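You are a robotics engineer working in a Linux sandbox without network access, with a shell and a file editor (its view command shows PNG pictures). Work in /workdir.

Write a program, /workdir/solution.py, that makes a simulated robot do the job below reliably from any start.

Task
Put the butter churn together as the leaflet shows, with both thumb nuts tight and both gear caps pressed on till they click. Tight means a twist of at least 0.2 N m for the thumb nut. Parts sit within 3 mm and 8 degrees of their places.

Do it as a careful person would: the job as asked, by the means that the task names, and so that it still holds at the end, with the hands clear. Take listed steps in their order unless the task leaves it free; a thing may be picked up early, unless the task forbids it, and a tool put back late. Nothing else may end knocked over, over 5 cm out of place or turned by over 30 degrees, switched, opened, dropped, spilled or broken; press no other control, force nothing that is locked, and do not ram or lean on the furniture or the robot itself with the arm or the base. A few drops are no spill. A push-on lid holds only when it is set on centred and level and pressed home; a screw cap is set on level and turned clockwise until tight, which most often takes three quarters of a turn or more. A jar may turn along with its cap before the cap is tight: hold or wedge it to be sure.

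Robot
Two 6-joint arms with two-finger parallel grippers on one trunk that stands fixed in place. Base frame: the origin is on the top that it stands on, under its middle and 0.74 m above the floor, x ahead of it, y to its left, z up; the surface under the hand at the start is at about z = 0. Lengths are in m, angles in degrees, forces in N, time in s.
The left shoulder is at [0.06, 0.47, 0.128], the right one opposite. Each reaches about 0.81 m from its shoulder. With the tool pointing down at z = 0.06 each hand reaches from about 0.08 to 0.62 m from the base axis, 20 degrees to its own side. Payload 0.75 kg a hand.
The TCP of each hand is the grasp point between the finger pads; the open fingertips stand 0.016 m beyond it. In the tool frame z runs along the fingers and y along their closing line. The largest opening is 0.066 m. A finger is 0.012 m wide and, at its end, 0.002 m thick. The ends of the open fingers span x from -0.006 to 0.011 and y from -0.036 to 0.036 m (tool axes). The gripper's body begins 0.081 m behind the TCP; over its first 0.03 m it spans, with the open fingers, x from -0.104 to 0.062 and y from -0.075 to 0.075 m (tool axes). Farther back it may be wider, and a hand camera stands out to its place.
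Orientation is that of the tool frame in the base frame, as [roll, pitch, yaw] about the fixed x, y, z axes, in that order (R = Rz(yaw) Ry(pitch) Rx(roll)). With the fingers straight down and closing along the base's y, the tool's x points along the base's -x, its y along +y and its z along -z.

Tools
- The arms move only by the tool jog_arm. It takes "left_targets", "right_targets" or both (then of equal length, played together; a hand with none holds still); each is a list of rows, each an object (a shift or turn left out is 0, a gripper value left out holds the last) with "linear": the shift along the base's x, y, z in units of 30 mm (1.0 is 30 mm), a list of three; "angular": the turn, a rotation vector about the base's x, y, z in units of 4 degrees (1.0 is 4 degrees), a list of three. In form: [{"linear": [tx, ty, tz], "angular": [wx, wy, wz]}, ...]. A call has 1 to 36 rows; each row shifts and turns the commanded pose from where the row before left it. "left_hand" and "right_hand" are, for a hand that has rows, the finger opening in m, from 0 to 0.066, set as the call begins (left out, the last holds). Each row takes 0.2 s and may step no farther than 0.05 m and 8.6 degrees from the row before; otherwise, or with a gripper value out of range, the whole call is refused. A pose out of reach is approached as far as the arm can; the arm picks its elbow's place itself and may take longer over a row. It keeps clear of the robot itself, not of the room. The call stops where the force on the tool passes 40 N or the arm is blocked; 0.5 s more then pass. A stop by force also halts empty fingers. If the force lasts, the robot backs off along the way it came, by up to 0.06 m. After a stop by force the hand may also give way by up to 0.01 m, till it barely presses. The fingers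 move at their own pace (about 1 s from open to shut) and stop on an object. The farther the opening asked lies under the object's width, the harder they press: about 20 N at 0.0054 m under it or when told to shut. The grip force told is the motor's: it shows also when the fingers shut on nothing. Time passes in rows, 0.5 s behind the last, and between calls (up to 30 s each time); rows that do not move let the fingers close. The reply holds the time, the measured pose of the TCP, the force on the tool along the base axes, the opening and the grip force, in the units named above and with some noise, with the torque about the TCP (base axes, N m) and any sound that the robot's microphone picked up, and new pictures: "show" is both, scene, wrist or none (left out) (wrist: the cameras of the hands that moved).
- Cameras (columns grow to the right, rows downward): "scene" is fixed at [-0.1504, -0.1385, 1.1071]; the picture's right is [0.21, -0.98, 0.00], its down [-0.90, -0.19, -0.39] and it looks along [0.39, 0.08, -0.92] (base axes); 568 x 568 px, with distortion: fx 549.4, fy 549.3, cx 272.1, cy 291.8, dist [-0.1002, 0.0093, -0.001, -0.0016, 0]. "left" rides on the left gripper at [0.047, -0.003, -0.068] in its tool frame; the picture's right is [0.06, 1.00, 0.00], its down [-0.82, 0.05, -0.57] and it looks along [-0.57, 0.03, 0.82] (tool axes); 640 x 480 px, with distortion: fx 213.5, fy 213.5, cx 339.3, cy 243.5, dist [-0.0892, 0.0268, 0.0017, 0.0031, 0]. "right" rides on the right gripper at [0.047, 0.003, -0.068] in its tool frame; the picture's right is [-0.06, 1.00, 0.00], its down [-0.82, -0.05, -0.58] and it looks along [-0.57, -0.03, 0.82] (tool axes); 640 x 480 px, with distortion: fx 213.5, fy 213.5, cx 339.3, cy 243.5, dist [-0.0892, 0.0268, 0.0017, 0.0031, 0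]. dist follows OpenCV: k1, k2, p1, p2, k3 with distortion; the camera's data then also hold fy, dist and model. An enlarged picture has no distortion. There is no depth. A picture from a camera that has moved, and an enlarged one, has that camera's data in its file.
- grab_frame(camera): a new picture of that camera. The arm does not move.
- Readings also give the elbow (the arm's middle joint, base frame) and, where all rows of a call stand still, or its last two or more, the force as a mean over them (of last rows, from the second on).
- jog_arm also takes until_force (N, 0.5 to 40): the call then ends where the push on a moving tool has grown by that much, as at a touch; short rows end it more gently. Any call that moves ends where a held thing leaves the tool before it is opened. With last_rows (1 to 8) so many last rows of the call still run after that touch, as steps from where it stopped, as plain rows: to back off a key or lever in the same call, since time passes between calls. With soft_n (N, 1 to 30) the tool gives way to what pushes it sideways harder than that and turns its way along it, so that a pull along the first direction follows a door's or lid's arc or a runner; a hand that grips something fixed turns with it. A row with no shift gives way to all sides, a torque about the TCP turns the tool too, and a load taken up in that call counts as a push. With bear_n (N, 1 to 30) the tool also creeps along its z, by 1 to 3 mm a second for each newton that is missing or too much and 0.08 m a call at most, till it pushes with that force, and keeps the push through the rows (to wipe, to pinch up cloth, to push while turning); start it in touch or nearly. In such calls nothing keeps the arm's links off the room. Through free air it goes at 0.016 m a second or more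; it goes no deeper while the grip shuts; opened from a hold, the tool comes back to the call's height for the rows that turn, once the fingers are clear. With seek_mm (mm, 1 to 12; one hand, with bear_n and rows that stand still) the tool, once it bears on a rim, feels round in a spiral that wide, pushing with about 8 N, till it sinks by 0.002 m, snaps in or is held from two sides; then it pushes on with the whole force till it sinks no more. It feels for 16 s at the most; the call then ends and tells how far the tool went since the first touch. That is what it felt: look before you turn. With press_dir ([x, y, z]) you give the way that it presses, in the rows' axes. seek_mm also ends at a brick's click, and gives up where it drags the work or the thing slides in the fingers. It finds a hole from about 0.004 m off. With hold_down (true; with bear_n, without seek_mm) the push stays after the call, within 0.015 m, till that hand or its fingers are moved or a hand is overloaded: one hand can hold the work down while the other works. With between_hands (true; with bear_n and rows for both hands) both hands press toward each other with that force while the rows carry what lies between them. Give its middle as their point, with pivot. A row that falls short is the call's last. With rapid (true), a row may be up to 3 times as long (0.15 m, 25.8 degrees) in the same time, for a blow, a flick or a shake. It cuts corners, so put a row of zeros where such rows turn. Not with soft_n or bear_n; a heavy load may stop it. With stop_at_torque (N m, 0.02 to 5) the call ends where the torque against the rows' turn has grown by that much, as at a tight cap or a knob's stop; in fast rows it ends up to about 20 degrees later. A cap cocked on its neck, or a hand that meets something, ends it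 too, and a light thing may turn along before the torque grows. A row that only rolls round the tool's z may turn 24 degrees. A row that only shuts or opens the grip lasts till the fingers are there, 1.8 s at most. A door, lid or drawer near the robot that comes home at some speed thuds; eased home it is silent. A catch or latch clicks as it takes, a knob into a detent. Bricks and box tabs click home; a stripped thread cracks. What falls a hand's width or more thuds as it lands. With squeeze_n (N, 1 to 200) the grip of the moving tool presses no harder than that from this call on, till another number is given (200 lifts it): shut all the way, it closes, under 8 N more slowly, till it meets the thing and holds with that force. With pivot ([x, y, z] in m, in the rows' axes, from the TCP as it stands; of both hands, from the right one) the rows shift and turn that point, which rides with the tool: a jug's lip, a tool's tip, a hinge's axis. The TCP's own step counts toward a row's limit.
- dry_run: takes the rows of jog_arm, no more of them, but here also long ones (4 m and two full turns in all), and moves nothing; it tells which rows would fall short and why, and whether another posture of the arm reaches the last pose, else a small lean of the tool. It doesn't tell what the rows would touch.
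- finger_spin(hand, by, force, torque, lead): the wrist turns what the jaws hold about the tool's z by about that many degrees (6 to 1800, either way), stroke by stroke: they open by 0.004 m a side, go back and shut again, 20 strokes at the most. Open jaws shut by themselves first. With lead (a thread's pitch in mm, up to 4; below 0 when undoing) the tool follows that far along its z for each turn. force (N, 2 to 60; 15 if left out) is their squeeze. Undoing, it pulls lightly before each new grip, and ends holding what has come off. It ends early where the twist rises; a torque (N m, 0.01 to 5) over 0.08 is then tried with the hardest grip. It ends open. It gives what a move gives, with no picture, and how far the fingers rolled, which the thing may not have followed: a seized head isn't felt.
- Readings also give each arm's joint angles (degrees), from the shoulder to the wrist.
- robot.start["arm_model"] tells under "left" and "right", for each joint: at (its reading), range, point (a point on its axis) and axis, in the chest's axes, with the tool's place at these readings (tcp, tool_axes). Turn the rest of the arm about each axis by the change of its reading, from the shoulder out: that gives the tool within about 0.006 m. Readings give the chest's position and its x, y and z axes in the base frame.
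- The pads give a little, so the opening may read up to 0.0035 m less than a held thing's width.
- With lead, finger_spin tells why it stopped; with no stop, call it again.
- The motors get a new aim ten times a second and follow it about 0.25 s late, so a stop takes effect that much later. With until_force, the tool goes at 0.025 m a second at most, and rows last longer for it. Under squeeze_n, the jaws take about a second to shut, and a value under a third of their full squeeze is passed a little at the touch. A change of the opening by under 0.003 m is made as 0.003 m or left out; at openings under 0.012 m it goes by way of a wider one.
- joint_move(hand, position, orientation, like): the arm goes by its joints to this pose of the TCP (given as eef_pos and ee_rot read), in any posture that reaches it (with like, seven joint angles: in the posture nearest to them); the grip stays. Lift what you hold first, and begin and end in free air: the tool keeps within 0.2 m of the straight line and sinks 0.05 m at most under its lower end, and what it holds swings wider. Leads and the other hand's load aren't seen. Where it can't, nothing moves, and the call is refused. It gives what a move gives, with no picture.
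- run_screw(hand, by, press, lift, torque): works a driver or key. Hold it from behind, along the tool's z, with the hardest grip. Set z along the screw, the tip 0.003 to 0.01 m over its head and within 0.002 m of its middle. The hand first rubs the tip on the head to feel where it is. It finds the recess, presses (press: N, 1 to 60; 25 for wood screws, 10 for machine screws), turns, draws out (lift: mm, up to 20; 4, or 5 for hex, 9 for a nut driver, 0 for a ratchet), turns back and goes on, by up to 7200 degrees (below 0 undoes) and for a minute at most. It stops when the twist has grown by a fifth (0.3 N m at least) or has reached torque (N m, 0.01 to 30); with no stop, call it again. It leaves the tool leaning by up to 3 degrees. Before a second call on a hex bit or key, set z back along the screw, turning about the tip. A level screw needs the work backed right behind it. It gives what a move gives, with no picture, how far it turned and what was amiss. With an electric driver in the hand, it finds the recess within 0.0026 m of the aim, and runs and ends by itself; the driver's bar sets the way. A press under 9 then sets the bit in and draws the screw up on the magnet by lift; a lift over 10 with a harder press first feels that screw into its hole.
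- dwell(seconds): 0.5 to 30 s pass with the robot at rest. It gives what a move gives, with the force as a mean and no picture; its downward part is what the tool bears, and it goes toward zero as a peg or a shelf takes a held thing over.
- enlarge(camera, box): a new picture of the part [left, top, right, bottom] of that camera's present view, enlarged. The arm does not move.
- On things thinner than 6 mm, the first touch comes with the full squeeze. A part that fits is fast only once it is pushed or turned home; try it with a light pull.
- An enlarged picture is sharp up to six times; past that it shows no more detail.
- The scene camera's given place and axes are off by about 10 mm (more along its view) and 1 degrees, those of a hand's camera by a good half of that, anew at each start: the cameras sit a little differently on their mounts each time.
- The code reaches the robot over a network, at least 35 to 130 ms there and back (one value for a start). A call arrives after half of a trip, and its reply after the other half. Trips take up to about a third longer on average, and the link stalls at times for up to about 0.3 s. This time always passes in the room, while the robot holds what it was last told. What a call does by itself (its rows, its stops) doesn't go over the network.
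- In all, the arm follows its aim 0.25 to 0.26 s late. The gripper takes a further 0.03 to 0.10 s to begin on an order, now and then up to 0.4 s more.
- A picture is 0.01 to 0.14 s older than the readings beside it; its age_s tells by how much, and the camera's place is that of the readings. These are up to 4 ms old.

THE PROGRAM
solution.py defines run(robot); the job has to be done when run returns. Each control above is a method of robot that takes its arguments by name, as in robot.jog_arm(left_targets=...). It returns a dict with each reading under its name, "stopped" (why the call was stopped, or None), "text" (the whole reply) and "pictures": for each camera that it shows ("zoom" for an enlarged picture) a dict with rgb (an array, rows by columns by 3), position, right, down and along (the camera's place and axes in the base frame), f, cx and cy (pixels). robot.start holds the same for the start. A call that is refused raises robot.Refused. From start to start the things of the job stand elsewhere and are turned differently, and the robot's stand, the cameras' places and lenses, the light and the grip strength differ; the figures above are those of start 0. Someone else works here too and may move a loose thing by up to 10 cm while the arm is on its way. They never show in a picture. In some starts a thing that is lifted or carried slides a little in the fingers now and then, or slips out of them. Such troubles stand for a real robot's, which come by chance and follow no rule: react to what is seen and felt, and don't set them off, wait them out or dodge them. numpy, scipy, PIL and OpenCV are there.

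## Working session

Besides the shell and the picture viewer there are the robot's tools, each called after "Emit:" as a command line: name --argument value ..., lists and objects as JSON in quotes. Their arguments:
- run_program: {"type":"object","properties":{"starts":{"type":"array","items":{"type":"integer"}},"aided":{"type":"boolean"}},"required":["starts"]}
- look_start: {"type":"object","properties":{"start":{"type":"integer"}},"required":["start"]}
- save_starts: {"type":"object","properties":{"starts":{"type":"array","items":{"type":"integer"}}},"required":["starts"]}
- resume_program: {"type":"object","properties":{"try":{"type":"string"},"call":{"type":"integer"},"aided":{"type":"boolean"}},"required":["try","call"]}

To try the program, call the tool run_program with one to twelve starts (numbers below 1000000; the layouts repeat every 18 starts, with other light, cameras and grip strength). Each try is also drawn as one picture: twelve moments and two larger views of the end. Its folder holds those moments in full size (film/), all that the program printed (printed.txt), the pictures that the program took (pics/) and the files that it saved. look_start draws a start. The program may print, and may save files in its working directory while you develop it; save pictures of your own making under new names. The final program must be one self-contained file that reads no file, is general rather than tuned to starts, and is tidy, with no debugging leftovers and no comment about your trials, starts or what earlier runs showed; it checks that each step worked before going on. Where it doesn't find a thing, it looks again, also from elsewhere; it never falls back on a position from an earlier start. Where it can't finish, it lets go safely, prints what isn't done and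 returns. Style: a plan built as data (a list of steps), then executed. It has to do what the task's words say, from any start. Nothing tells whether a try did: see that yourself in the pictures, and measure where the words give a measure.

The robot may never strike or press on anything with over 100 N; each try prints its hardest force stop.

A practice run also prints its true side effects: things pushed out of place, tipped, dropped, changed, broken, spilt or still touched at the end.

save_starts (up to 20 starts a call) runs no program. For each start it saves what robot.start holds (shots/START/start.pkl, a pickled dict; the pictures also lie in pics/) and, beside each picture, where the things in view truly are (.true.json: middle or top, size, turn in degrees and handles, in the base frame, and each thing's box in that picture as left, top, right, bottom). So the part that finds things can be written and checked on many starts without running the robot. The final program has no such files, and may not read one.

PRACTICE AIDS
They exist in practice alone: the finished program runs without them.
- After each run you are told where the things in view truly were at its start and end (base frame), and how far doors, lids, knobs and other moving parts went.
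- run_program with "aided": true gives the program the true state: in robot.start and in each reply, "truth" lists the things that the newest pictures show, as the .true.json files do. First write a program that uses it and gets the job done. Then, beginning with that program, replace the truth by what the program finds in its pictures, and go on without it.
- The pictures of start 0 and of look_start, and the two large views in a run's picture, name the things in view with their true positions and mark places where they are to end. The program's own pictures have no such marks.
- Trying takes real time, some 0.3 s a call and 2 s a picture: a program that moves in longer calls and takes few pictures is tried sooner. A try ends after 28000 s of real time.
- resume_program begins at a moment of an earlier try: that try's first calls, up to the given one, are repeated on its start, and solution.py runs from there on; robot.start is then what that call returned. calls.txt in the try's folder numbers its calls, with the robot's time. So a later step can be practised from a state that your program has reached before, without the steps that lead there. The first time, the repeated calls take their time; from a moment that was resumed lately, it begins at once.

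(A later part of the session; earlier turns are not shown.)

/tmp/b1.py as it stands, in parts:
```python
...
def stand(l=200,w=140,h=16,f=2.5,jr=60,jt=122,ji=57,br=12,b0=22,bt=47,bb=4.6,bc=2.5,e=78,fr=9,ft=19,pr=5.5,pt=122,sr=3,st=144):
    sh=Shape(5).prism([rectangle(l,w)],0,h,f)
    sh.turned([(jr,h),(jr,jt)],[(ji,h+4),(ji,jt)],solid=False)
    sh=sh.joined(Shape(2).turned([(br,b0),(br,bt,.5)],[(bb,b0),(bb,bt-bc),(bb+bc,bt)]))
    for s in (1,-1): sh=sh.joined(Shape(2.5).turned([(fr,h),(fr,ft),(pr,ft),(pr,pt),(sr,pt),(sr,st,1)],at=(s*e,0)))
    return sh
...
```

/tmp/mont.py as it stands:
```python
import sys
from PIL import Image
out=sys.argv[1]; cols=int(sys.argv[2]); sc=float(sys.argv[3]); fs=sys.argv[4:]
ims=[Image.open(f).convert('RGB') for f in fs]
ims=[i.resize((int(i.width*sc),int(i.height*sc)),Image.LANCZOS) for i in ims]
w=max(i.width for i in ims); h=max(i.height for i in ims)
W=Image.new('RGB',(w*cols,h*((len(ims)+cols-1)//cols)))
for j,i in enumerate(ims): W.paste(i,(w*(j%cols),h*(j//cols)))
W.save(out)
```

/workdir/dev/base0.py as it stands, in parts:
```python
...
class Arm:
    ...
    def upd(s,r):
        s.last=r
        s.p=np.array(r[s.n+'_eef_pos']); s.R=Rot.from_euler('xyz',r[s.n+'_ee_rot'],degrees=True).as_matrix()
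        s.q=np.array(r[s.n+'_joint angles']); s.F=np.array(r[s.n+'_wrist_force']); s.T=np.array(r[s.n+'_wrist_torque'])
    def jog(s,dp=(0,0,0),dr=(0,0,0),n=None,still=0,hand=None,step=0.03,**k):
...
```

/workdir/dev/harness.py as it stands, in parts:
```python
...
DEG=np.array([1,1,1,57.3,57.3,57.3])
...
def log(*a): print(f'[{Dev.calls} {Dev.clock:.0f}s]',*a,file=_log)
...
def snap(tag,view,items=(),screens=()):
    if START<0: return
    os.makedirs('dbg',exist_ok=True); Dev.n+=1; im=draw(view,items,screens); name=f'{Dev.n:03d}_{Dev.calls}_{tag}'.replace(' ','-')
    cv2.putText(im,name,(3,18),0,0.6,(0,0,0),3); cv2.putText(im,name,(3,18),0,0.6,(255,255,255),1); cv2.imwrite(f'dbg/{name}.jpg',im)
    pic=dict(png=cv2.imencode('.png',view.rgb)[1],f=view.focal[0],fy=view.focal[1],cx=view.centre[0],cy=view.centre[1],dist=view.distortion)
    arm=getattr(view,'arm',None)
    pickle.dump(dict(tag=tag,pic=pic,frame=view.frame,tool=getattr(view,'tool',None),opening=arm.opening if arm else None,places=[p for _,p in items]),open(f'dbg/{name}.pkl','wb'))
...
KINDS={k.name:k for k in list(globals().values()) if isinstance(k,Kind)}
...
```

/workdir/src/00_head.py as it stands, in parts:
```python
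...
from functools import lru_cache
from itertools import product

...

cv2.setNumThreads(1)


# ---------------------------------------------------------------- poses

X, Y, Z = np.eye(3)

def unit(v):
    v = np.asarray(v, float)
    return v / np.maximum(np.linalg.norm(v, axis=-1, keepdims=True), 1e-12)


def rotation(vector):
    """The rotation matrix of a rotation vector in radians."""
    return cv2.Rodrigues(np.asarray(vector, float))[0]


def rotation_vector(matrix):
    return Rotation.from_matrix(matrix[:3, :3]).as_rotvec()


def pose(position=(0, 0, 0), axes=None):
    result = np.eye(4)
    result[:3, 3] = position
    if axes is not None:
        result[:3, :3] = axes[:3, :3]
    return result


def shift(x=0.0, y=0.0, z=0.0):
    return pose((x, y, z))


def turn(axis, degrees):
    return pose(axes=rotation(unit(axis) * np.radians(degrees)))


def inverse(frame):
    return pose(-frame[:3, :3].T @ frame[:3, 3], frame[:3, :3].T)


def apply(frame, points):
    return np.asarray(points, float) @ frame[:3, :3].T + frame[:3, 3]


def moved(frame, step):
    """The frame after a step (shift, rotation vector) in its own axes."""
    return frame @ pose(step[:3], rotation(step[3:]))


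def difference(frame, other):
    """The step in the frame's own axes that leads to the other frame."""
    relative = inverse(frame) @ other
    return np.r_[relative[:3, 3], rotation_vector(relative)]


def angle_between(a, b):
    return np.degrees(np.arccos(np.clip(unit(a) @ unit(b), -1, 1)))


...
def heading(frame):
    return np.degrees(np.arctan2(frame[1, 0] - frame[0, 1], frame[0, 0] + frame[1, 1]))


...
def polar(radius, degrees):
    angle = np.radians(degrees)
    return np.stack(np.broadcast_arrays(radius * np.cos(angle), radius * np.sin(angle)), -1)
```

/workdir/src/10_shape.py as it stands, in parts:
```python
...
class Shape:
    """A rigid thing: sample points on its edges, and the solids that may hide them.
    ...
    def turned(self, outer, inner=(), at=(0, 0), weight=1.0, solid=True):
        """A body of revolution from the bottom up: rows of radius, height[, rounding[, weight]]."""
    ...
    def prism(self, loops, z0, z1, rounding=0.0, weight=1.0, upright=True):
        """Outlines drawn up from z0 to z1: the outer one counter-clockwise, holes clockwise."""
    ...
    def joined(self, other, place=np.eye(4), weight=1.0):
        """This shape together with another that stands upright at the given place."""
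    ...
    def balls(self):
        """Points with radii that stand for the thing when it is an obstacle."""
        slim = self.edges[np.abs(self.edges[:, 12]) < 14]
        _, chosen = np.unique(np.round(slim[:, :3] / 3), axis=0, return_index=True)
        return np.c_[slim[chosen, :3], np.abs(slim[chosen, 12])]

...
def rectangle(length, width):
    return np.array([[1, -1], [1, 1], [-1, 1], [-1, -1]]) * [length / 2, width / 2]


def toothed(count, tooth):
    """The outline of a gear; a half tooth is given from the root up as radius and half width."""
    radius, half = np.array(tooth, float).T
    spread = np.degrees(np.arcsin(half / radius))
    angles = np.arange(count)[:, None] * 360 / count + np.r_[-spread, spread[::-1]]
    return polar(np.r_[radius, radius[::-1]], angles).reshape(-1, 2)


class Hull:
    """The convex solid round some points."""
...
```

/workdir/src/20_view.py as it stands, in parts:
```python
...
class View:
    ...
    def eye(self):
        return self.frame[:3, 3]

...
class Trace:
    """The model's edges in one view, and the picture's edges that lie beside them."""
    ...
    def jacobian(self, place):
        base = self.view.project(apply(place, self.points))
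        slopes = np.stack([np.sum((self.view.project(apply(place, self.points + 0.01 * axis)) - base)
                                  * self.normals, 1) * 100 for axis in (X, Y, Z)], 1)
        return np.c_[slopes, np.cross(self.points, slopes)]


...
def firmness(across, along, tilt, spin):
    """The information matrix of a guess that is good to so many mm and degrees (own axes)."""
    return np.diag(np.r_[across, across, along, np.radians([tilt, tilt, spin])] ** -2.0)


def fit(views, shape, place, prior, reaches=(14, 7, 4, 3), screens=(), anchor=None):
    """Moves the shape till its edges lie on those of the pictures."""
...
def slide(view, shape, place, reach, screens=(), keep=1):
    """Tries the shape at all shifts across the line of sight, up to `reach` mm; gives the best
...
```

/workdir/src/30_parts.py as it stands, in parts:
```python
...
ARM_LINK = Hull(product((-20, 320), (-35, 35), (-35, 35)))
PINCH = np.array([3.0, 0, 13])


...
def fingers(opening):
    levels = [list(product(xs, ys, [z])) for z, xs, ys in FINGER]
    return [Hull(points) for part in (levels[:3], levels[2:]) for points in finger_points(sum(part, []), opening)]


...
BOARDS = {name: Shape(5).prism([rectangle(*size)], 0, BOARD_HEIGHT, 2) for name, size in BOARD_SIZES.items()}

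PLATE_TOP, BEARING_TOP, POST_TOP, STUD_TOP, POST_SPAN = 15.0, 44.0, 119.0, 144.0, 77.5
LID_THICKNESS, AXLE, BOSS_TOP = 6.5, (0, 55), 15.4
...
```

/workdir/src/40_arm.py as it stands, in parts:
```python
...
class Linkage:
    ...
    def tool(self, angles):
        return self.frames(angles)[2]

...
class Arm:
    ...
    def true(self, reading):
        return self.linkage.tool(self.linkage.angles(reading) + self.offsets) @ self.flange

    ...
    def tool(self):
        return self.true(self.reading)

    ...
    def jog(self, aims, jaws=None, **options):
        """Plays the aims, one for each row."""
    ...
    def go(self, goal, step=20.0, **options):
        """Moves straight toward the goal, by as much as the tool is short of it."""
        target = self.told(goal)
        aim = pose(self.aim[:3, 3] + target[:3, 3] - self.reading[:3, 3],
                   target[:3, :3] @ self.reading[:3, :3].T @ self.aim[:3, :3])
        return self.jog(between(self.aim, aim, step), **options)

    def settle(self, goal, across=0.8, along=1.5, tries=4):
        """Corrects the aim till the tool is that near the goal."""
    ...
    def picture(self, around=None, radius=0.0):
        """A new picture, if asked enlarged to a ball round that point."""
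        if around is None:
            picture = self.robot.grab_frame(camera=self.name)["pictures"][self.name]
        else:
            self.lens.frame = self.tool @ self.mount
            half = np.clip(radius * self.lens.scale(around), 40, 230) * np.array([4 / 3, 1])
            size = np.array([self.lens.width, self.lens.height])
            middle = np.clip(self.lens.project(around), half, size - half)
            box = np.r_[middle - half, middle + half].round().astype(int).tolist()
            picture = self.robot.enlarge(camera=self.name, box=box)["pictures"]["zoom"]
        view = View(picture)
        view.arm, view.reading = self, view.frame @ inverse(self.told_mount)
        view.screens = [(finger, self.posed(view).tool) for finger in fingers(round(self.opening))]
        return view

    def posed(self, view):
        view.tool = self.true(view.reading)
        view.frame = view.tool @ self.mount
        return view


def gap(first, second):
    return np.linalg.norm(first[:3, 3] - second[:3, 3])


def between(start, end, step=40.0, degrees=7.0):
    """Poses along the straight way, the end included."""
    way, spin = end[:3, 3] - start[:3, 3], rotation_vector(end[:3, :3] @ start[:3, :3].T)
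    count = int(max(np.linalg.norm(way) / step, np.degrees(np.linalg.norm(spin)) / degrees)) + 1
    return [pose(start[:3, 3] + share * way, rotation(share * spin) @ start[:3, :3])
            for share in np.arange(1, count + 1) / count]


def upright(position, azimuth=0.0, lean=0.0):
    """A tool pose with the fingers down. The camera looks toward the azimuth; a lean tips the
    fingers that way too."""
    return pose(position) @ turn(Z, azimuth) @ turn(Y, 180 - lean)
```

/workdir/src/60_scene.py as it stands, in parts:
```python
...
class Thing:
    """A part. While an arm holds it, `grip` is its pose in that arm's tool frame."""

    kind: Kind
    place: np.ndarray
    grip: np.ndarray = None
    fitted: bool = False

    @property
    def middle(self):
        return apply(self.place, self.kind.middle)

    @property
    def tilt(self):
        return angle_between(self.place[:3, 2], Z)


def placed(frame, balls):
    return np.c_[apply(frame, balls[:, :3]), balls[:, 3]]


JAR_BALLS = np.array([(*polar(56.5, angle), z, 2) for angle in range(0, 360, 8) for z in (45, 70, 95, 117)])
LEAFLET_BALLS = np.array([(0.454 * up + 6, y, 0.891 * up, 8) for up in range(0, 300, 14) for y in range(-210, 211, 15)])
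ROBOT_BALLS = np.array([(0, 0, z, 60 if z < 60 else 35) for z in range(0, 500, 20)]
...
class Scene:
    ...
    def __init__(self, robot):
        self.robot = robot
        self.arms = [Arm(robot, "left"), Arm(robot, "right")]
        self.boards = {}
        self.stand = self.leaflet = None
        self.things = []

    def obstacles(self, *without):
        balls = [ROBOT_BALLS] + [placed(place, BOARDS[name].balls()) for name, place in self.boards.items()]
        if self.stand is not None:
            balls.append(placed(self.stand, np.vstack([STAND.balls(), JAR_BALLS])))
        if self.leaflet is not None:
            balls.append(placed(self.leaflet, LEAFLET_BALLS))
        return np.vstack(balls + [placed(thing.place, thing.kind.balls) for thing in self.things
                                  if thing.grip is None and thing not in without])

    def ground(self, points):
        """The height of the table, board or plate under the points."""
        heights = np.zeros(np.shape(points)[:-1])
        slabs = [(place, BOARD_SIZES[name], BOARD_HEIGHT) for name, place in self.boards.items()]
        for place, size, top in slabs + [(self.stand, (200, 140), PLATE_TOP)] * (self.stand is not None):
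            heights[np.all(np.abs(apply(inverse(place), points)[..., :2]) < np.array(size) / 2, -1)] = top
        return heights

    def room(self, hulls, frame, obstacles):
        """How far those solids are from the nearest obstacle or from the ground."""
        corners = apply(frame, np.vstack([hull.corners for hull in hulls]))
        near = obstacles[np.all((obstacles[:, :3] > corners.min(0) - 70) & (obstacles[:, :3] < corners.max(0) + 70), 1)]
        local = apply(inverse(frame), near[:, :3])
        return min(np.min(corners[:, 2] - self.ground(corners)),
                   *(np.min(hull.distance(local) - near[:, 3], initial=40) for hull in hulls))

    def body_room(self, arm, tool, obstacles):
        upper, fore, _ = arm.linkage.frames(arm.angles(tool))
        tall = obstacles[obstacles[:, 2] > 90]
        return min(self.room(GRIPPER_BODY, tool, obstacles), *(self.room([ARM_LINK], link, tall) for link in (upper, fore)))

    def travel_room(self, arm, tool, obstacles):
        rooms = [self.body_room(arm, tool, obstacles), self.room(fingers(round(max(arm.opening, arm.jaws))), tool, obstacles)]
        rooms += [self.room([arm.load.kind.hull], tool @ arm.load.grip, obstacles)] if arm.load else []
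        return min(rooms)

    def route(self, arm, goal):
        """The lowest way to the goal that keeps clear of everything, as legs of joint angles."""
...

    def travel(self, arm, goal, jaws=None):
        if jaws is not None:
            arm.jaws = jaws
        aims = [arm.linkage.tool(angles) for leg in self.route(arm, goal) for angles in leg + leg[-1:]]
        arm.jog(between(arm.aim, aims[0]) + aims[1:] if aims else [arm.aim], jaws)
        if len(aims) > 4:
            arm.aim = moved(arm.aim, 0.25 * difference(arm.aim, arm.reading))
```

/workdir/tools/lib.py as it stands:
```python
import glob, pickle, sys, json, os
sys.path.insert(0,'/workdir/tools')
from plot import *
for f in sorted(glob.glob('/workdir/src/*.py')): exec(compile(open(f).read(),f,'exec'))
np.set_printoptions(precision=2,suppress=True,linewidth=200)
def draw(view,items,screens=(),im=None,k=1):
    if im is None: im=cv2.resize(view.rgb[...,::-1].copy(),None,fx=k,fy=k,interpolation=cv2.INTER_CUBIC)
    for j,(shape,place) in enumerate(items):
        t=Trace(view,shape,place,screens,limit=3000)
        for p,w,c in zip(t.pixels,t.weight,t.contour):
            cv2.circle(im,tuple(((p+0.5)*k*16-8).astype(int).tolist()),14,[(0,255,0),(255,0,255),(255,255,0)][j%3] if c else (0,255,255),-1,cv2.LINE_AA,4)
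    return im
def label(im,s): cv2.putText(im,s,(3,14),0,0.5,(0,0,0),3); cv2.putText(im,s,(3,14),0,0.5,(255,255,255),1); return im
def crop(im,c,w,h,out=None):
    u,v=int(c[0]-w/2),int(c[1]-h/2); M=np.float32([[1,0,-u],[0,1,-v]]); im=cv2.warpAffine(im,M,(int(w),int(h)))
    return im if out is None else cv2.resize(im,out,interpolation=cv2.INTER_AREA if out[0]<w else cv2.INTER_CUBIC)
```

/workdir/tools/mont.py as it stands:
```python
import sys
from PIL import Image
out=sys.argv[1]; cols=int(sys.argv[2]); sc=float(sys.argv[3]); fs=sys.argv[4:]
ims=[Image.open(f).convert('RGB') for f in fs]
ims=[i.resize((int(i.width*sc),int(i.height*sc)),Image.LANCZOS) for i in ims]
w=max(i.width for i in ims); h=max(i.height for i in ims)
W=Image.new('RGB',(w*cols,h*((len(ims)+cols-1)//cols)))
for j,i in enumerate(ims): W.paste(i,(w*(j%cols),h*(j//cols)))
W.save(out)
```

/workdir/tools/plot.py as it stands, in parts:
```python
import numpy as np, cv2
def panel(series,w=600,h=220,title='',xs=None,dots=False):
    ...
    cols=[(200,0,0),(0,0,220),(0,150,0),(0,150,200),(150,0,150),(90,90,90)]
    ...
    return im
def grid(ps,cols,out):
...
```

```bash
cd /workdir; python3 tools/mont.py /tmp/m.png 3 0.9 runs/002_start0/pics/00[2-9]_zoom.png runs/002_start0/pics/010_zoom.png
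```

```text
(no output)
```

View /tmp/m.png

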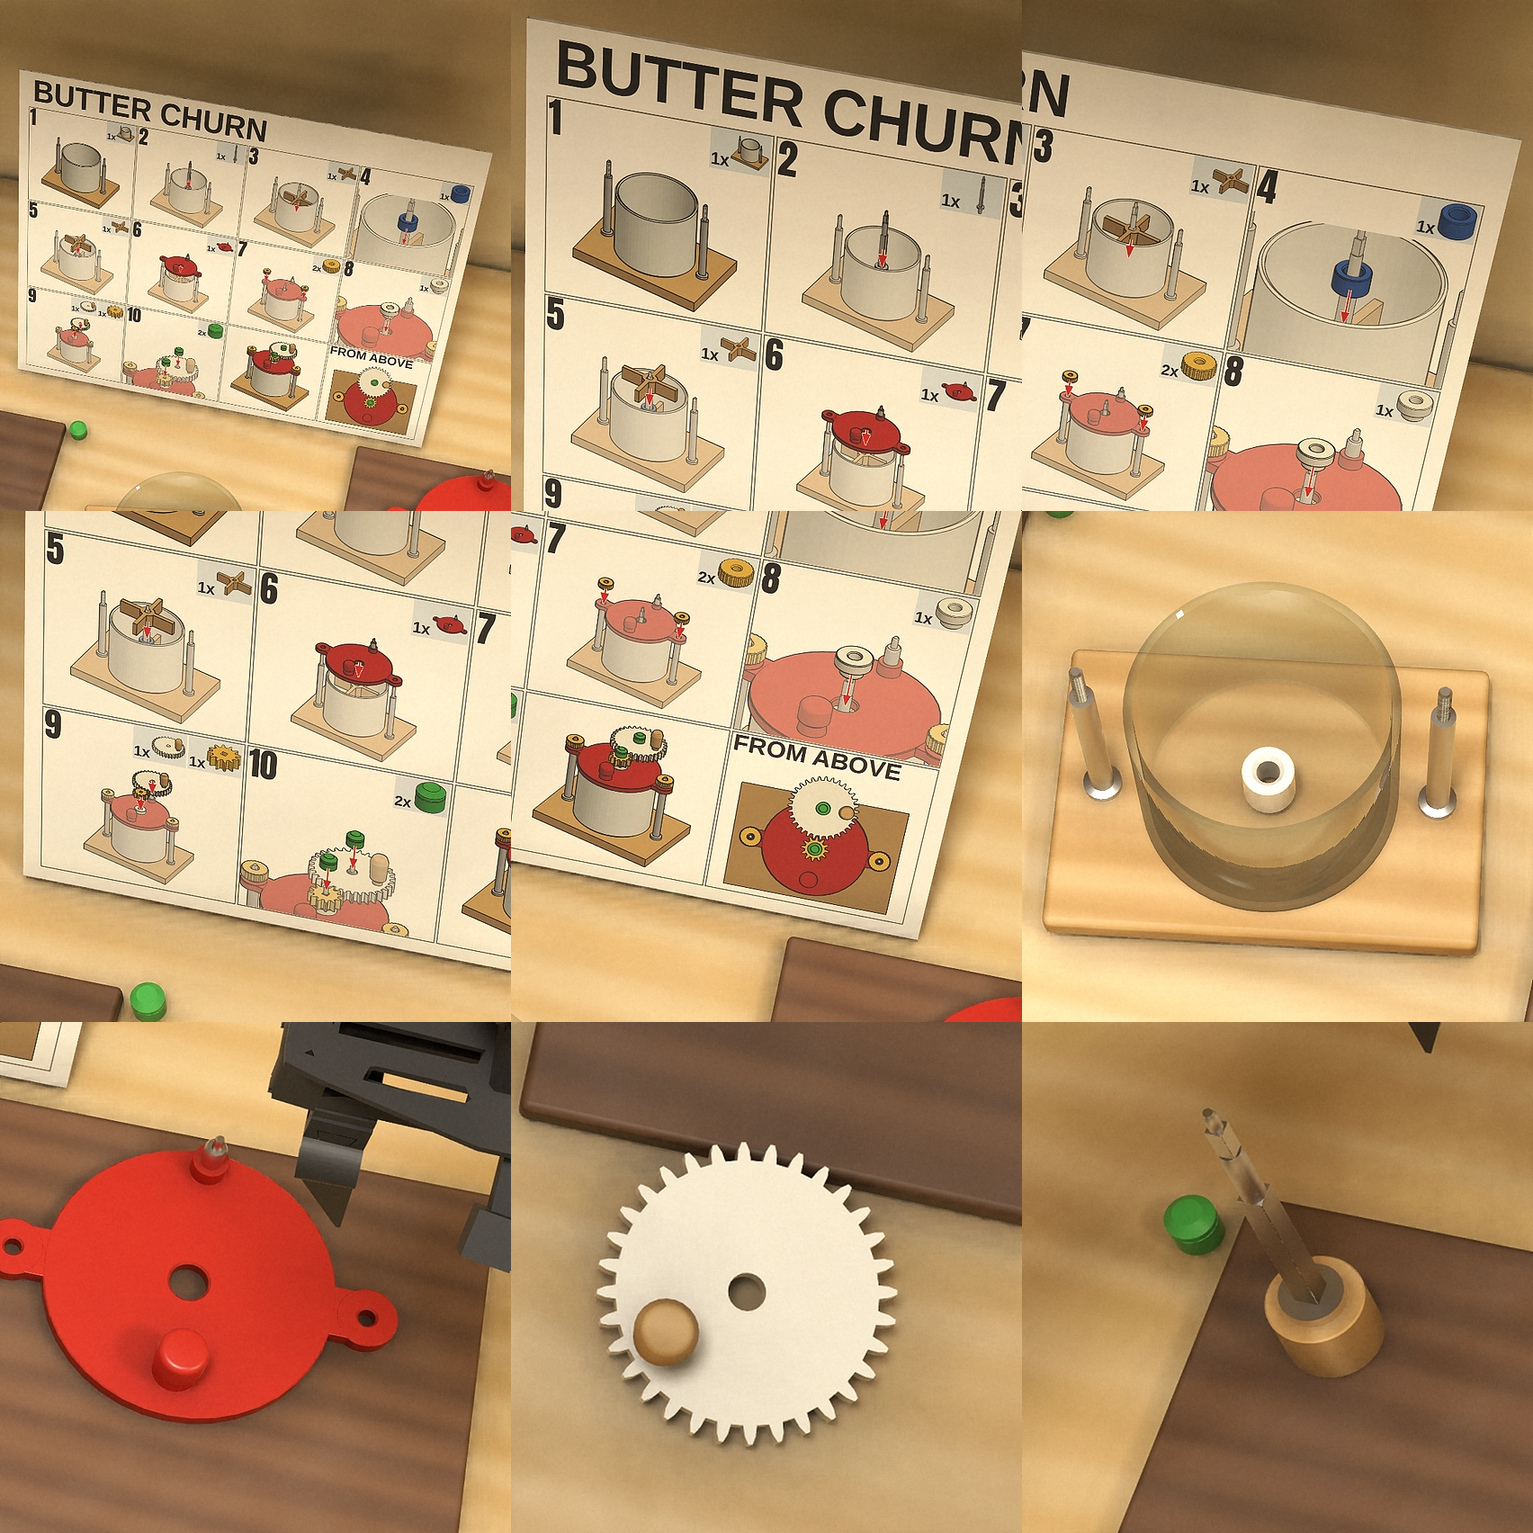

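```bash
cd /workdir; python3 - <<'E'
s=open('src/30_parts.py').read()
head=s[:s.index('PLATE_TOP, BEARING_TOP')].replace("PINCH = np.array([3.0, 0, 13])\n","")
body='''PLATE_SIZE, PLATE_TOP, BEARING_TOP, JAR_TOP, STUD_TOP, POST_SPAN = (200, 140), 17.5, 46.0, 120.0, 144.0, 78.0
LID_THICKNESS, AXLE, BOSS_TOP = 6.7, (0, 55), 15.2


def stand_shape():
    bearing = Shape(1.5).turned([(12, 24, 0, 0.3), (12, BEARING_TOP, 0.5)], [(4.8, 24), (4.8, BEARING_TOP - 2.6), (7.4, BEARING_TOP)])
    post = Shape(2).turned([(9, PLATE_TOP), (9, 22), (5.4, 22), (5.4, JAR_TOP - 1), (2.6, JAR_TOP - 1), (2.6, STUD_TOP, 1)])
    jar = Shape(5).turned([(59.8, PLATE_TOP), (59.8, JAR_TOP)], [(56.7, 22), (56.7, JAR_TOP)], solid=False)
    return (Shape(5).prism([rectangle(*PLATE_SIZE)], 0, PLATE_TOP, 2.5).joined(bearing, weight=2).joined(jar, weight=0.4)
            .joined(post, shift(POST_SPAN)).joined(post, shift(-POST_SPAN)))


def shaft_shape():
    return (Shape(1.5).turned([(4, 0, 1.5), (4, 20), (10.5, 20), (10.5, 24)]).prism([rectangle(7.9, 7.9)], 24, 85)
            .turned([(4, 85), (4, 108.6, 0.5)]).prism([rectangle(5.3, 5.3)], 108.6, 122).turned([(2.2, 122), (2.2, 130, 1.5)]))


def paddle_shape():
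    shape = Shape(2.5).prism([polar(12.1, np.arange(24) * 15), rectangle(8.7, 8.7)[::-1]], 0, 22)
    for quarter in range(4):
        shape = shape.joined(Shape(2.5).prism([rectangle(38, 7) + [27, 0]], 0, 22, 1), turn(Z, 90 * quarter))
    return shape


def spacer_shape():
    return Shape(1.5).turned([(11.4, 0, 0, 0), (12, 0.6), (12, 13.4), (11.4, 14, 0, 0.3)], [(6.2, 0), (6.2, 13), (7.2, 14)])


def lid_shape():
    top = LID_THICKNESS
    shape = Shape(3).turned([(63, 0), (63, top, 0.7)], [(8.5, 0), (8.5, top - 0.8), (9.3, top)])
    for x in (POST_SPAN, -POST_SPAN):
        ear = Shape(2).turned([(13.5, 0), (13.5, top, 0.5)], [(3.7, 0), (3.7, top - 1), (4.7, top)], at=(x, 0))
        shape = shape.joined(ear.prism([rectangle(14, 23) + [x - np.sign(x) * 14, 0]], 0, top - 0.3))
    knob = Shape(2).turned([(10, top), (10, top + 8, 0, 0), (11, top + 8, 0, 0), (11, 29.5, 3)], at=(0, -40))
    axle = Shape(1).turned([(8, top), (8, BOSS_TOP), (4.9, BOSS_TOP), (4.9, 28, 1), (2.2, 28), (2.2, 38, 1)], at=AXLE)
    return shape.joined(knob).joined(axle)


def nut_shape():
    flutes = polar(np.tile([13.55, 12.7], 24), np.arange(48) * 7.5)
    return (Shape(1.5).prism([flutes, polar(3.5, -np.arange(24) * 15)], 2.5, 13.05, upright=False)
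            .turned([(4.5, 14, 0, 0), (4.6, 14.01, 0, 0)], [(3.5, 13), (4.5, 14)], solid=False))


def bushing_shape():
    return Shape(1.5).turned([(8, 0, 0.5), (8, 8.5, 0, 0), (12.5, 8.5), (12.5, 15.5), (12, 16, 0, 0.3)],
                             [(4.3, 0), (4.3, 15.3), (5, 16)])


def wheel_shape():
    teeth = toothed(32, [(37.2, 1.97), (40, 1.66), (42.35, 0.65)])
    disc = Shape(2.5).prism([teeth, polar(5.3, -np.arange(24) * 15)], 0, 12, upright=False)
    handle = Shape(2).turned([(5.5, 12), (5.5, 17, 0, 0), (8.5, 20, 2), (9.1, 46, 4)], at=(27.5, 0))
    return handle.joined(disc, turn(Z, 360 / 64))


def gear_shape():
    teeth = toothed(12, [(12.2, 1.93), (15.08, 1.54), (17.27, 0.62)])
    return Shape(1.5).prism([teeth, rectangle(5.94, 5.94)[::-1]], 0, 12, upright=False)


def cap_shape():
    return Shape(1.0).turned([(8.35, 0, 0.5), (8.35, 11), (4.9, 14)])


@dataclass(eq=False)
class Kind:
    """A kind of part, with its origin under its middle. It fits the same after a turn by `period`
    degrees (0: any turn), and its finest pattern repeats after `ripple` degrees. It is pinched at
    `grip`, where it is `width` wide, from one of the `azimuths`, with the point `pad` of the tool."""

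    name: str
    shape: Shape
    period: float = 0
    ripple: float = 0
    grip: tuple = (0, 0, 7)
    width: float = 0
    azimuths: tuple = tuple(range(0, 360, 15))
    pad: tuple = (3, 0, 13)

    def __post_init__(self):
        self.balls = self.shape.balls()
        points = self.balls[:, :3]
        self.height = round((points[:, 2] + np.minimum(self.balls[:, 3], 0.5)).max())
        self.radius = np.linalg.norm(points[:, :2], axis=1).max()
        self.middle = self.height / 2 * Z
        self.size = np.hypot(self.radius, self.height / 2)
        self.hull = Hull(points[np.argmax(points @ unit(list(product((-1, 0, 1), repeat=3))).T, 0)])


STAND = Kind("stand", stand_shape(), 180, 180)
STAND.balls = np.vstack([STAND.balls, [(*polar(58.3, angle), z, 2) for angle in range(0, 360, 8) for z in (45, 70, 95)]])
SHAFT = Kind("shaft", shaft_shape(), 90, 90, (0, 0, 102), 8)
PADDLE = Kind("paddle", paddle_shape(), 90, 90, (0, 0, 17), 24.2, (45, 135, 225, 315))
SPACER = Kind("spacer", spacer_shape(), width=24)
LID = Kind("lid", lid_shape(), 360, 360, (0, -40, 18), 22)
NUT = Kind("thumb nut", nut_shape(), 0, 15, (0, 0, 6), 26.5, pad=(0, 0, 13))
BUSHING = Kind("bushing", bushing_shape(), grip=(0, 0, 13), width=25)
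WHEEL = Kind("crank wheel", wheel_shape(), 360, 11.25, (27.5, 0, 30), 18)
GEAR = Kind("small gear", gear_shape(), 90, 30, (0, 0, 6.5), 33.5, tuple(range(15, 360, 30)))
CAP = Kind("gear cap", cap_shape(), grip=(0, 0, 6.5), width=16.7)
'''
open('src/30_parts.py','w').write(head+body)
s=open('src/60_scene.py').read()
s=s.replace('''JAR_BALLS = np.array([(*polar(56.5, angle), z, 2) for angle in range(0, 360, 8) for z in (45, 70, 95, 117)])\n''','')
s=s.replace('''        if self.stand is not None:
            balls.append(placed(self.stand, np.vstack([STAND.balls(), JAR_BALLS])))
''','')
s=s.replace('''        self.stand = self.leaflet = None
        self.things = []
''','''        self.leaflet = None
        self.things = []

    def fitted(self, kind=None):
        return [thing for thing in self.things if thing.fitted and kind in (None, thing.kind)]
''')
s=s.replace('''        for place, size, top in slabs + [(self.stand, (200, 140), PLATE_TOP)] * (self.stand is not None):''','''        for place, size, top in slabs + [(stand.place, PLATE_SIZE, PLATE_TOP) for stand in self.fitted(STAND)]:''')
s=s.replace("BOARDS[name].balls()","BOARD_BALLS[name]").replace("LEAFLET_BALLS = ","BOARD_BALLS = {name: shape.balls() for name, shape in BOARDS.items()}\nLEAFLET_BALLS = ")
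open('src/60_scene.py','w').write(s)
E
python3 - <<'E'
exec(open('/workdir/tools/lib.py').read())
for k in (STAND,SHAFT,PADDLE,SPACER,LID,NUT,BUSHING,WHEEL,GEAR,CAP): print(k.name,k.height,round(k.radius,1),len(k.balls),len(k.shape.edges),len(k.hull.corners))
E
cat tools/fake.py
```

```text
stand 144 118.6 1033 1313 27
shaft 129 10.5 198 534 27
paddle 22 45.1 368 504 27
spacer 14 12.0 132 248 27
lid 38 91.5 644 1119 27
thumb nut 14 13.1 73 179 27
bushing 16 12.5 102 267 27
crank wheel 42 42.3 390 535 27
small gear 12 16.7 136 296 27
gear cap 14 8.4 55 157 27
# crude fake robot to catch exceptions before a real run
import pickle,sys,numpy as np,importlib.util,os
from scipy.spatial.transform import Rotation as Ro
class Fake:
    class Refused(Exception): pass
        D=pickle.load(open(path,'rb')); s.start=D['start']; s.D=D; s.st={k:v for k,v in s.start.items()}; s.n=0
        s.mount={n:np.linalg.inv(s.T(n))@s.C(s.start['pictures'][n]) for n in ('left','right')}; s.i={'left':0,'right':0}
    def T(s,n): T=np.eye(4); T[:3,3]=s.st[n+'_eef_pos']; T[:3,:3]=Ro.from_euler('xyz',s.st[n+'_ee_rot'],degrees=True).as_matrix(); return T
    def C(s,p): T=np.eye(4); T[:3,3]=p['position']; T[:3,:3]=np.c_[p['right'],p['down'],p['along']]; return T
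    def rep(s,**k): s.n+=1; return {**s.st,'text':'','stopped':None,'pictures':{},**k}
    def jog_arm(s,**k):
        for n in ('left','right'):
            T=s.T(n)
            for r in k.get(n+'_targets',[]):
                assert np.linalg.norm(r['linear'])*30<=50 and np.linalg.norm(r['angular'])*4<=8.6,r
                T[:3,3]+=np.array(r['linear'])*.03; T[:3,:3]=Ro.from_rotvec(np.radians(r['angular'])*4).as_matrix()@T[:3,:3]
            s.st[n+'_eef_pos']=list(T[:3,3]); s.st[n+'_ee_rot']=list(Ro.from_matrix(T[:3,:3]).as_euler('xyz',degrees=True))
            if n+'_hand' in k: s.st[n+'_opening']=k[n+'_hand']
        return s.rep()
    def pic(s,n,p):
        if n=='scene': return s.start['pictures']['scene']
        C=s.T(n)@s.mount[n]; return {**p,'position':C[:3,3],'right':C[:3,0],'down':C[:3,1],'along':C[:3,2]}
    def grab_frame(s,camera):
        if camera=='scene': return s.rep(pictures={camera:s.pic(camera,None)})
        L=[d for d in s.D['out'] if d['hand']==camera and d['tag']=='raw']; p=L[s.i[camera]%6]['pic']; s.i[camera]+=1
        return s.rep(pictures={camera:p if s.i[camera]<=6 else s.pic(camera,p)})
    def enlarge(s,camera,box): return s.rep(pictures={'zoom':s.pic(camera,[d for d in s.D['out'] if d['hand']==camera.replace('scene','left') and d['tag']=='finger'][0]['pic'])})
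    def dry_run(s,**k): return s.rep(text='every row is in reach')
    def __getattr__(s,n): return lambda **k: s.rep()
os.makedirs('/tmp/fake_start0',exist_ok=True); os.chdir('/tmp/fake_start0')
spec=importlib.util.spec_from_file_location('sol','/workdir/solution.py'); m=importlib.util.module_from_spec(spec); sys.modules['sol']=m; spec.loader.exec_module(m)
r=Fake(f'/workdir/runs/009_start{sys.argv[1] if len(sys.argv)>1 else 0}/survey.pkl'); m.run(r); print('calls',r.n)
```

```bash
cd /workdir; python3 - <<'E'
s=open('src/30_parts.py').read()
s=s.replace('''        self.height = round((points[:, 2] + np.minimum(self.balls[:, 3], 0.5)).max())
''','''        rims = self.shape.edges[self.shape.edges[:, 6:12].any(1)]
        self.height = np.max(rims[:, 2] + rims[:, 12])
''')
open('src/30_parts.py','w').write(s)
s=open('src/00_head.py').read()
s=s.replace("from itertools import product","from itertools import combinations, product")
s=s.replace('''cv2.setNumThreads(1)
''','''cv2.setNumThreads(1)


class Setback(Exception):
    """Something did not go as planned, and the step has to be begun anew."""
''')
open('src/00_head.py','w').write(s)
s=open('src/40_arm.py').read()
s=s.replace('''        view.screens = [(finger, self.posed(view).tool) for finger in fingers(round(self.opening))]
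        return view
''','''        view.screens = self.screens(self.posed(view).tool)
        return view

    def screens(self, tool):
        """What rides with the hand and hides things from its camera."""
        load = [(self.load.kind.shape, tool @ self.load.grip)] if self.load else []
        return [(finger, tool) for finger in fingers(round(self.opening))] + load

    def foreseen(self, tool):
        """The camera's view from that pose, without a picture."""
        view = copy(self.lens)
        view.frame, view.screens = tool @ self.mount, self.screens(tool)
        return view
''')
open('src/40_arm.py','w').write(s)
s=open('src/60_scene.py').read()
s=s.replace('''    def travel(self, arm, goal, jaws=None):
        if jaws is not None:
            arm.jaws = jaws
        aims = [arm.linkage.tool(angles) for leg in self.route(arm, goal) for angles in leg + leg[-1:]]
        arm.jog(between(arm.aim, aims[0]) + aims[1:] if aims else [arm.aim], jaws)
        if len(aims) > 4:
            arm.aim = moved(arm.aim, 0.25 * difference(arm.aim, arm.reading))
''','''    def travel(self, arm, goal, jaws=None):
        if jaws is not None:
            arm.jaws = jaws
        aims = [arm.linkage.tool(angles) for leg in self.route(arm, goal) for angles in leg + leg[-1:]]
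        arm.jog(between(arm.aim, aims[0]) + aims[1:] if aims else [arm.aim], jaws)
        arm.aim = moved(arm.aim, 0.4 * difference(arm.aim, arm.reading))
        if gap(arm.tool, goal) > 25:
            raise Setback(f"the {arm.name} arm was stopped on its way")
''')
open('src/60_scene.py','w').write(s)
E
cat > src/70_measure.py <<'E'


# ---------------------------------------------------------------- close looks

FINE = (16, 10, 7, 5, 3)


def merit(found):
    return found.score * found.count / (found.count + 8)


def best_fit(views, shape, guesses, prior, reach, screens=()):
    """The best of the fits from each guess and from its likeliest shifts."""
    starts = [(guess, guess) for guess in guesses]
    starts += [(guess, place) for guess in guesses for _, place in slide(views[0], shape, guess, reach, screens, keep=2)]
    rough = [(fit(views, shape, place, prior, FINE[:2], screens, guess), guess) for guess, place in starts]
    rough.sort(key=lambda pair: -merit(pair[0]))
    return max((fit(views, shape, found.place, prior, FINE[2:], screens, guess) for found, guess in rough[:4]), key=merit)


def spun(kind, place):
    """The place, and those near it that a fit could not tell from it by itself."""
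    return [place @ turn(Z, spin) for spin in ((0, -kind.ripple / 3, kind.ripple / 3) if 0 < kind.ripple < 45 else (0,))]


def stereo(scene, arm, base, shape, place, point, radius):
    """Takes two pictures of the shape round that point, from those poses near `base` that tell most."""
    obstacles, options = scene.obstacles(), []
    for offset in [(0, 0), *polar(35, np.arange(8) * 45), *polar(70, np.arange(8) * 45 + 22)]:
        tools = (shift(*offset, up) @ base for up in (0, 20, 45))
        tool = next((t for t in tools if arm.slack(t) > 2 and scene.travel_room(arm, t, obstacles) > 17), None)
        trace = tool is not None and Trace(arm.foreseen(tool), shape, place, limit=250)
        if trace and len(trace.points):
            near = np.exp(-np.sum((apply(place, trace.points) - point) ** 2, 1) / radius ** 2)
            slopes = trace.jacobian(place)[:, :3]
            options.append((tool, (slopes.T * trace.weight * near) @ slopes + 1e-3 * np.eye(3)))
    if len(options) < 2:
        raise Setback("there is no place to look from")
    pair = min(combinations(options, 2), key=lambda two: np.trace(np.linalg.inv(two[0][1] + two[1][1])))
    views = []
    for tool, _ in sorted(pair, key=lambda option: -gap(option[0], base)):
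        scene.travel(arm, tool)
        views.append(arm.picture(point, radius))
    return views[::-1]


def measure_loose(scene, arm, thing, base):
    """Finds a loose part's exact place."""
    kind = thing.kind
    views = stereo(scene, arm, base, kind.shape, thing.place, thing.middle, 1.15 * kind.size + 14)
    found = best_fit(views, kind.shape, spun(kind, thing.place), firmness(10, 3, 3, 8), 16)
    if found.score < 0.35:
        raise Setback(f"the {kind.name} is not where it was")
    thing.place = found.place


def measure_load(arm):
    """Finds how the part sits in the fingers."""
    thing, kind = arm.load, arm.load.kind
    if arm.opening < kind.width - 5:
        raise Setback(f"the {kind.name} is not in the fingers")
    view = arm.picture(apply(arm.tool @ thing.grip, kind.middle), 1.3 * kind.size + 4)
    view.screens = [screen for screen in view.screens if screen[0] is not kind.shape]
    found = best_fit([view], kind.shape, [view.tool @ thing.grip], firmness(2, 2, 4, 5), 6)
    thing.place, thing.grip = found.place, inverse(view.tool) @ found.place


def churn_shape(scene):
    """All that is put together so far, in the stand's frame."""
    stand, *parts = scene.fitted()
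    shape = STAND.shape
    for part in parts:
        within = inverse(stand.place) @ part.place
        shape = shape.joined(part.kind.shape, pose(within[:3, 3]) @ turn(Z, heading(within)))
    return shape


def measure_churn(scene, views, screens=()):
    """Finds the place of the stand with all that is on it."""
    stand = scene.fitted(STAND)[0]
    found = best_fit(views, churn_shape(scene), [stand.place], firmness(4, 2, 0.3, 1.5), 8, screens)
    change = found.place @ inverse(stand.place)
    for thing in scene.fitted():
        thing.place = change @ thing.place
    return found


def measure_fitted(scene, views, thing, guesses, prior, reach):
    screens = [(other.kind.shape, other.place) for other in scene.fitted() if other is not thing]
    return best_fit(views, thing.kind.shape, guesses, prior, reach, screens)
E
cat > src/75_ways.py <<'E'


# ---------------------------------------------------------------- choosing arm and grip

LEANS = (0, 10, -10, 20, -20, 30, -30, 40, -40, 50, -50, 70, -70, 90, -90)


@dataclass
class Way:
    """How a part is to be carried: `grip` is its pose in the tool frame, `end` where it is let go."""

    cost: float = np.inf
    arm: Arm = None
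    grip: np.ndarray = None
    jaws: float = 0.0
    end: np.ndarray = None


def grips(kind):
    """All ways to hold that kind of part, each with its lean against the part's axis."""
    for lean, azimuth in product(LEANS, kind.azimuths):
        point = kind.grip + 3 * abs(np.sin(np.radians(min(abs(lean), 50) * (abs(lean) < 60)))) * Z
        yield lean, pose(kind.pad) @ inverse(upright(point, azimuth, lean))


def slant(tool):
    return angle_between(tool[:3, 2], -Z)


class Planner:
    """Weighs the ways to take a part and to put it somewhere."""

    def __init__(self, scene, thing):
        self.scene, self.thing, self.kind = scene, thing, thing.kind
        self.obstacles = scene.obstacles(thing)
        self.known = {}

    def strain(self, arm, tool, rise, jaws):
        """What it costs to come down to that pose from `rise` mm above: little where the arm is far
        from its limits and from all obstacles."""
        key = (arm.name, rise, jaws, *np.round(tool[:3] * [20, 20, 20, 1]).ravel())
        if key not in self.known:
            tools = tool, shift(z=rise) @ tool
            slack = min(map(arm.slack, tools))
            body = slack > 2 and min(self.scene.body_room(arm, pose_, self.obstacles) for pose_ in tools)
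            tips = body > 7 and self.scene.room(fingers(round(jaws)), tool, self.obstacles)
            self.known[key] = 20 / slack + 30 / body + 3 / tips + (slant(tool) / 20) ** 2 if tips > 0.8 else np.inf
        return self.known[key]

    def best_end(self, arm, grip, ends):
        """The cheapest of the ends, which come as cost, place and height of the approach."""
        back = inverse(grip)
        return min(((cost + self.strain(arm, end @ back, rise, self.kind.width + 8), end) for cost, end, rise in ends),
                   key=lambda pair: pair[0])

    def best_way(self, start, ends_for, arms, limit=np.inf):
        """The cheapest way from that place to one of the ends that a grip allows."""
        kind, best = self.kind, Way(limit)
        options = [((lean / 20) ** 2 + 2 * (lean < 0), grip, start @ inverse(grip)) for lean, grip in grips(kind)]
        for (cost, grip, tool), arm in product(sorted(options, key=lambda o: o[0] + (slant(o[2]) / 20) ** 2), arms):
            if cost + (slant(tool) / 20) ** 2 + 3 > best.cost or slant(tool) > 55:
                continue
            cost += self.thing.misses.get((arm.name, round(grip[2, 2], 1)), 0)
            strain, jaws = min((self.strain(arm, tool, 40, kind.width + play) + 30 / play, kind.width + play) for play in (16, 9))
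            if cost + strain + 2 < best.cost and self.scene.room(fingers(round(jaws)), tool, placed(start, kind.balls)) > 0.8:
                last, end = self.best_end(arm, grip, ends_for(grip))
                if cost + strain + last < best.cost:
                    best = Way(cost + strain + last, arm, grip, jaws, end)
        return best
E
cat > src/80_hands.py <<'E'


# ---------------------------------------------------------------- taking and fitting

def lower(arm, goal, end, stride=3.0, push=5.0):
    """Lowers the tool on the plumb line through the goal till it is `end` mm above the goal or meets
    something. Gives the height above the goal."""
    free = []
    for _ in range(80):
        miss = goal[:3, 3] - arm.tool[:3, 3]
        free.append(arm.force[2])
        if -miss[2] < end + 0.4 or arm.force[2] > np.median(free[:3]) + push:
            break
        twist = rotation(0.5 * rotation_vector(goal[:3, :3] @ arm.tool[:3, :3].T))
        arm.jog([pose(arm.aim[:3, 3] + [0.5 * miss[0], 0.5 * miss[1], -min(stride, 0.7 - miss[2] - end)], twist @ arm.aim[:3, :3])])
    return arm.tool[2, 3] - goal[2, 3]


def take(scene, thing, way):
    """Looks closely at the part, pinches it and lifts it."""
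    arm, kind = way.arm, thing.kind
    top = apply(thing.place, kind.hull.corners)[:, 2].max()
    rise = top + 14 - apply(thing.place, kind.grip)[2]
    hover = shift(z=rise + 14) @ thing.place @ inverse(way.grip)
    arm.jaws = 66
    scene.travel(arm, hover, 66)
    measure_loose(scene, arm, thing, hover)
    tool = thing.place @ inverse(way.grip)
    scene.travel(arm, shift(z=rise + 10) @ tool, way.jaws)
    arm.go(shift(z=rise) @ tool)
    arm.settle(shift(z=rise - 3) @ tool, 1.2, 4)
    if lower(arm, tool, 0.3, 8, 7) > 4:
        raise Setback(f"the fingers met something beside the {kind.name}")
    thing.grip, arm.load = inverse(arm.tool) @ thing.place, thing
    arm.grip(0)
    measure_load(arm)
    arm.go(shift(z=40) @ tool, 8)


def let_go(arm, rise):
    thing = arm.load
    thing.place = arm.tool @ thing.grip
    thing.grip = arm.load = None
    arm.grip(thing.kind.width + 8)
    arm.go(shift(z=rise) @ arm.tool, 12)
E
cat > dev/watch.py <<'E'
def _wrap(name,after):
    f=globals()[name]
    def g(*a,**k):
        t=time.process_time(); r=f(*a,**k); after(r,time.process_time()-t,*a,**k); return r
    globals()[name]=g
def _nm(shape): return next((k.name for k in KINDS.values() if k.shape is shape),'churn')
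def _bf(r,t,views,shape,guesses,prior,reach,screens=()):
    who=sys._getframe(2).f_code.co_name.replace('measure_','')
    log(f'fit {who} {_nm(shape)} s={r.score:.2f} n={r.count:.0f} d=',difference(guesses[0],r.place)*DEG,'at',r.place[:3,3].round(1),f'tilt {angle_between(r.place[:3,2],Z):.1f} {t:.1f}s')
    for v in views: snap(f'{who} {_nm(shape)}',v,[(shape,r.place)],screens)
_wrap('best_fit',_bf)
def _lo(r,t,arm,goal,end,*a,**k): log(f'lower to {end:.1f}: h={r:.1f} off',(arm.tool[:2,3]-goal[:2,3]).round(1),'F',arm.force,'lag',(arm.aim[:3,3]-arm.reading[:3,3]).round(1))
_wrap('lower',_lo)
def state(arm,goal): return 'off',(arm.tool[:3,3]-goal[:3,3]).round(1),'F',arm.force,'T',arm.reply[arm.name+'_wrist_torque'],'lag',(arm.aim[:3,3]-arm.reading[:3,3]).round(1),'open %.1f'%arm.opening
def way_text(w,thing):
    if w.arm is None: return 'none'
    t=thing.place@inverse(w.grip); e=w.end@inverse(w.grip)
    return f'{w.arm.name} cost {w.cost:.1f} jaws {w.jaws:.0f} pick az {heading(t@turn(Y,180)):.0f} slant {slant(t):.0f} slack {w.arm.slack(t):.0f} | end az {heading(e@turn(Y,180)):.0f} slant {slant(e):.0f} slack {w.arm.slack(e):.0f} at {w.end[:3,3].round()}'
E
python3 - <<'E'
s=open('/workdir/src/60_scene.py').read()
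s=s.replace("    fitted: bool = False\n","    fitted: bool = False\n    misses: dict = field(default_factory=dict)\n")
open('/workdir/src/60_scene.py','w').write(s)
E
python3 - <<'E'
import json,pickle
for s in (12,):
    d=pickle.load(open(f'/workdir/shots/{s}/start.pkl','rb')); print(d.keys())
import glob
print(glob.glob('/workdir/shots/3/pics/*'))
T=json.load(open('/workdir/shots/3/pics/000_scene.true.json'))
for t in T if isinstance(T,list) else T['things']:
    if t['tilt']: print(t)
E
```

```text
dict_keys(['stopped', 'text', 'clock', 'left_eef_pos', 'left_ee_rot', 'left_wrist_force', 'left_wrist_torque', 'left_opening', 'left_grip_force', 'left_joint angles', 'left_elbow', 'right_eef_pos', 'right_ee_rot', 'right_wrist_force', 'right_wrist_torque', 'right_opening', 'right_grip_force', 'right_joint angles', 'right_elbow', 'chest position', 'chest axes', 'pictures', 'arm_model'])
['/workdir/shots/3/pics/000_scene.png', '/workdir/shots/3/pics/000_left.json', '/workdir/shots/3/pics/000_left.png', '/workdir/shots/3/pics/000_scene.json', '/workdir/shots/3/pics/000_scene.true.json', '/workdir/shots/3/pics/000_right.true.json', '/workdir/shots/3/pics/000_right.png', '/workdir/shots/3/pics/000_left.true.json', '/workdir/shots/3/pics/000_right.json']
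{'name': 'churn paddle', 'centre': [0.197, 0.21, 0.022], 'size': [0.092, 0.092, 0.022], 'yaw': 96.0, 'tilt': 14, 'foot_top_z': [-0.002, 0.045], 'box': [159, 310, 205, 355]}
{'name': 'crank wheel', 'centre': [0.147, -0.244, 0.029], 'size': [0.084, 0.084, 0.046], 'yaw': -115.0, 'tilt': 9, 'foot_top_z': [-0.002, 0.061], 'box': [380, 325, 422, 366]}
{'name': 'gear cap', 'centre': [0.376, 0.459, 0.008], 'size': [0.017, 0.017, 0.014], 'yaw': 171.0, 'tilt': 87, 'foot_top_z': [-0.004, 0.021], 'box': [68, 258, 76, 266]}
{'name': 'thumb nut', 'centre': [0.301, -0.431, 0.01], 'size': [0.027, 0.026, 0.014], 'yaw': -166.0, 'tilt': 28, 'foot_top_z': [-0.003, 0.023]}
```

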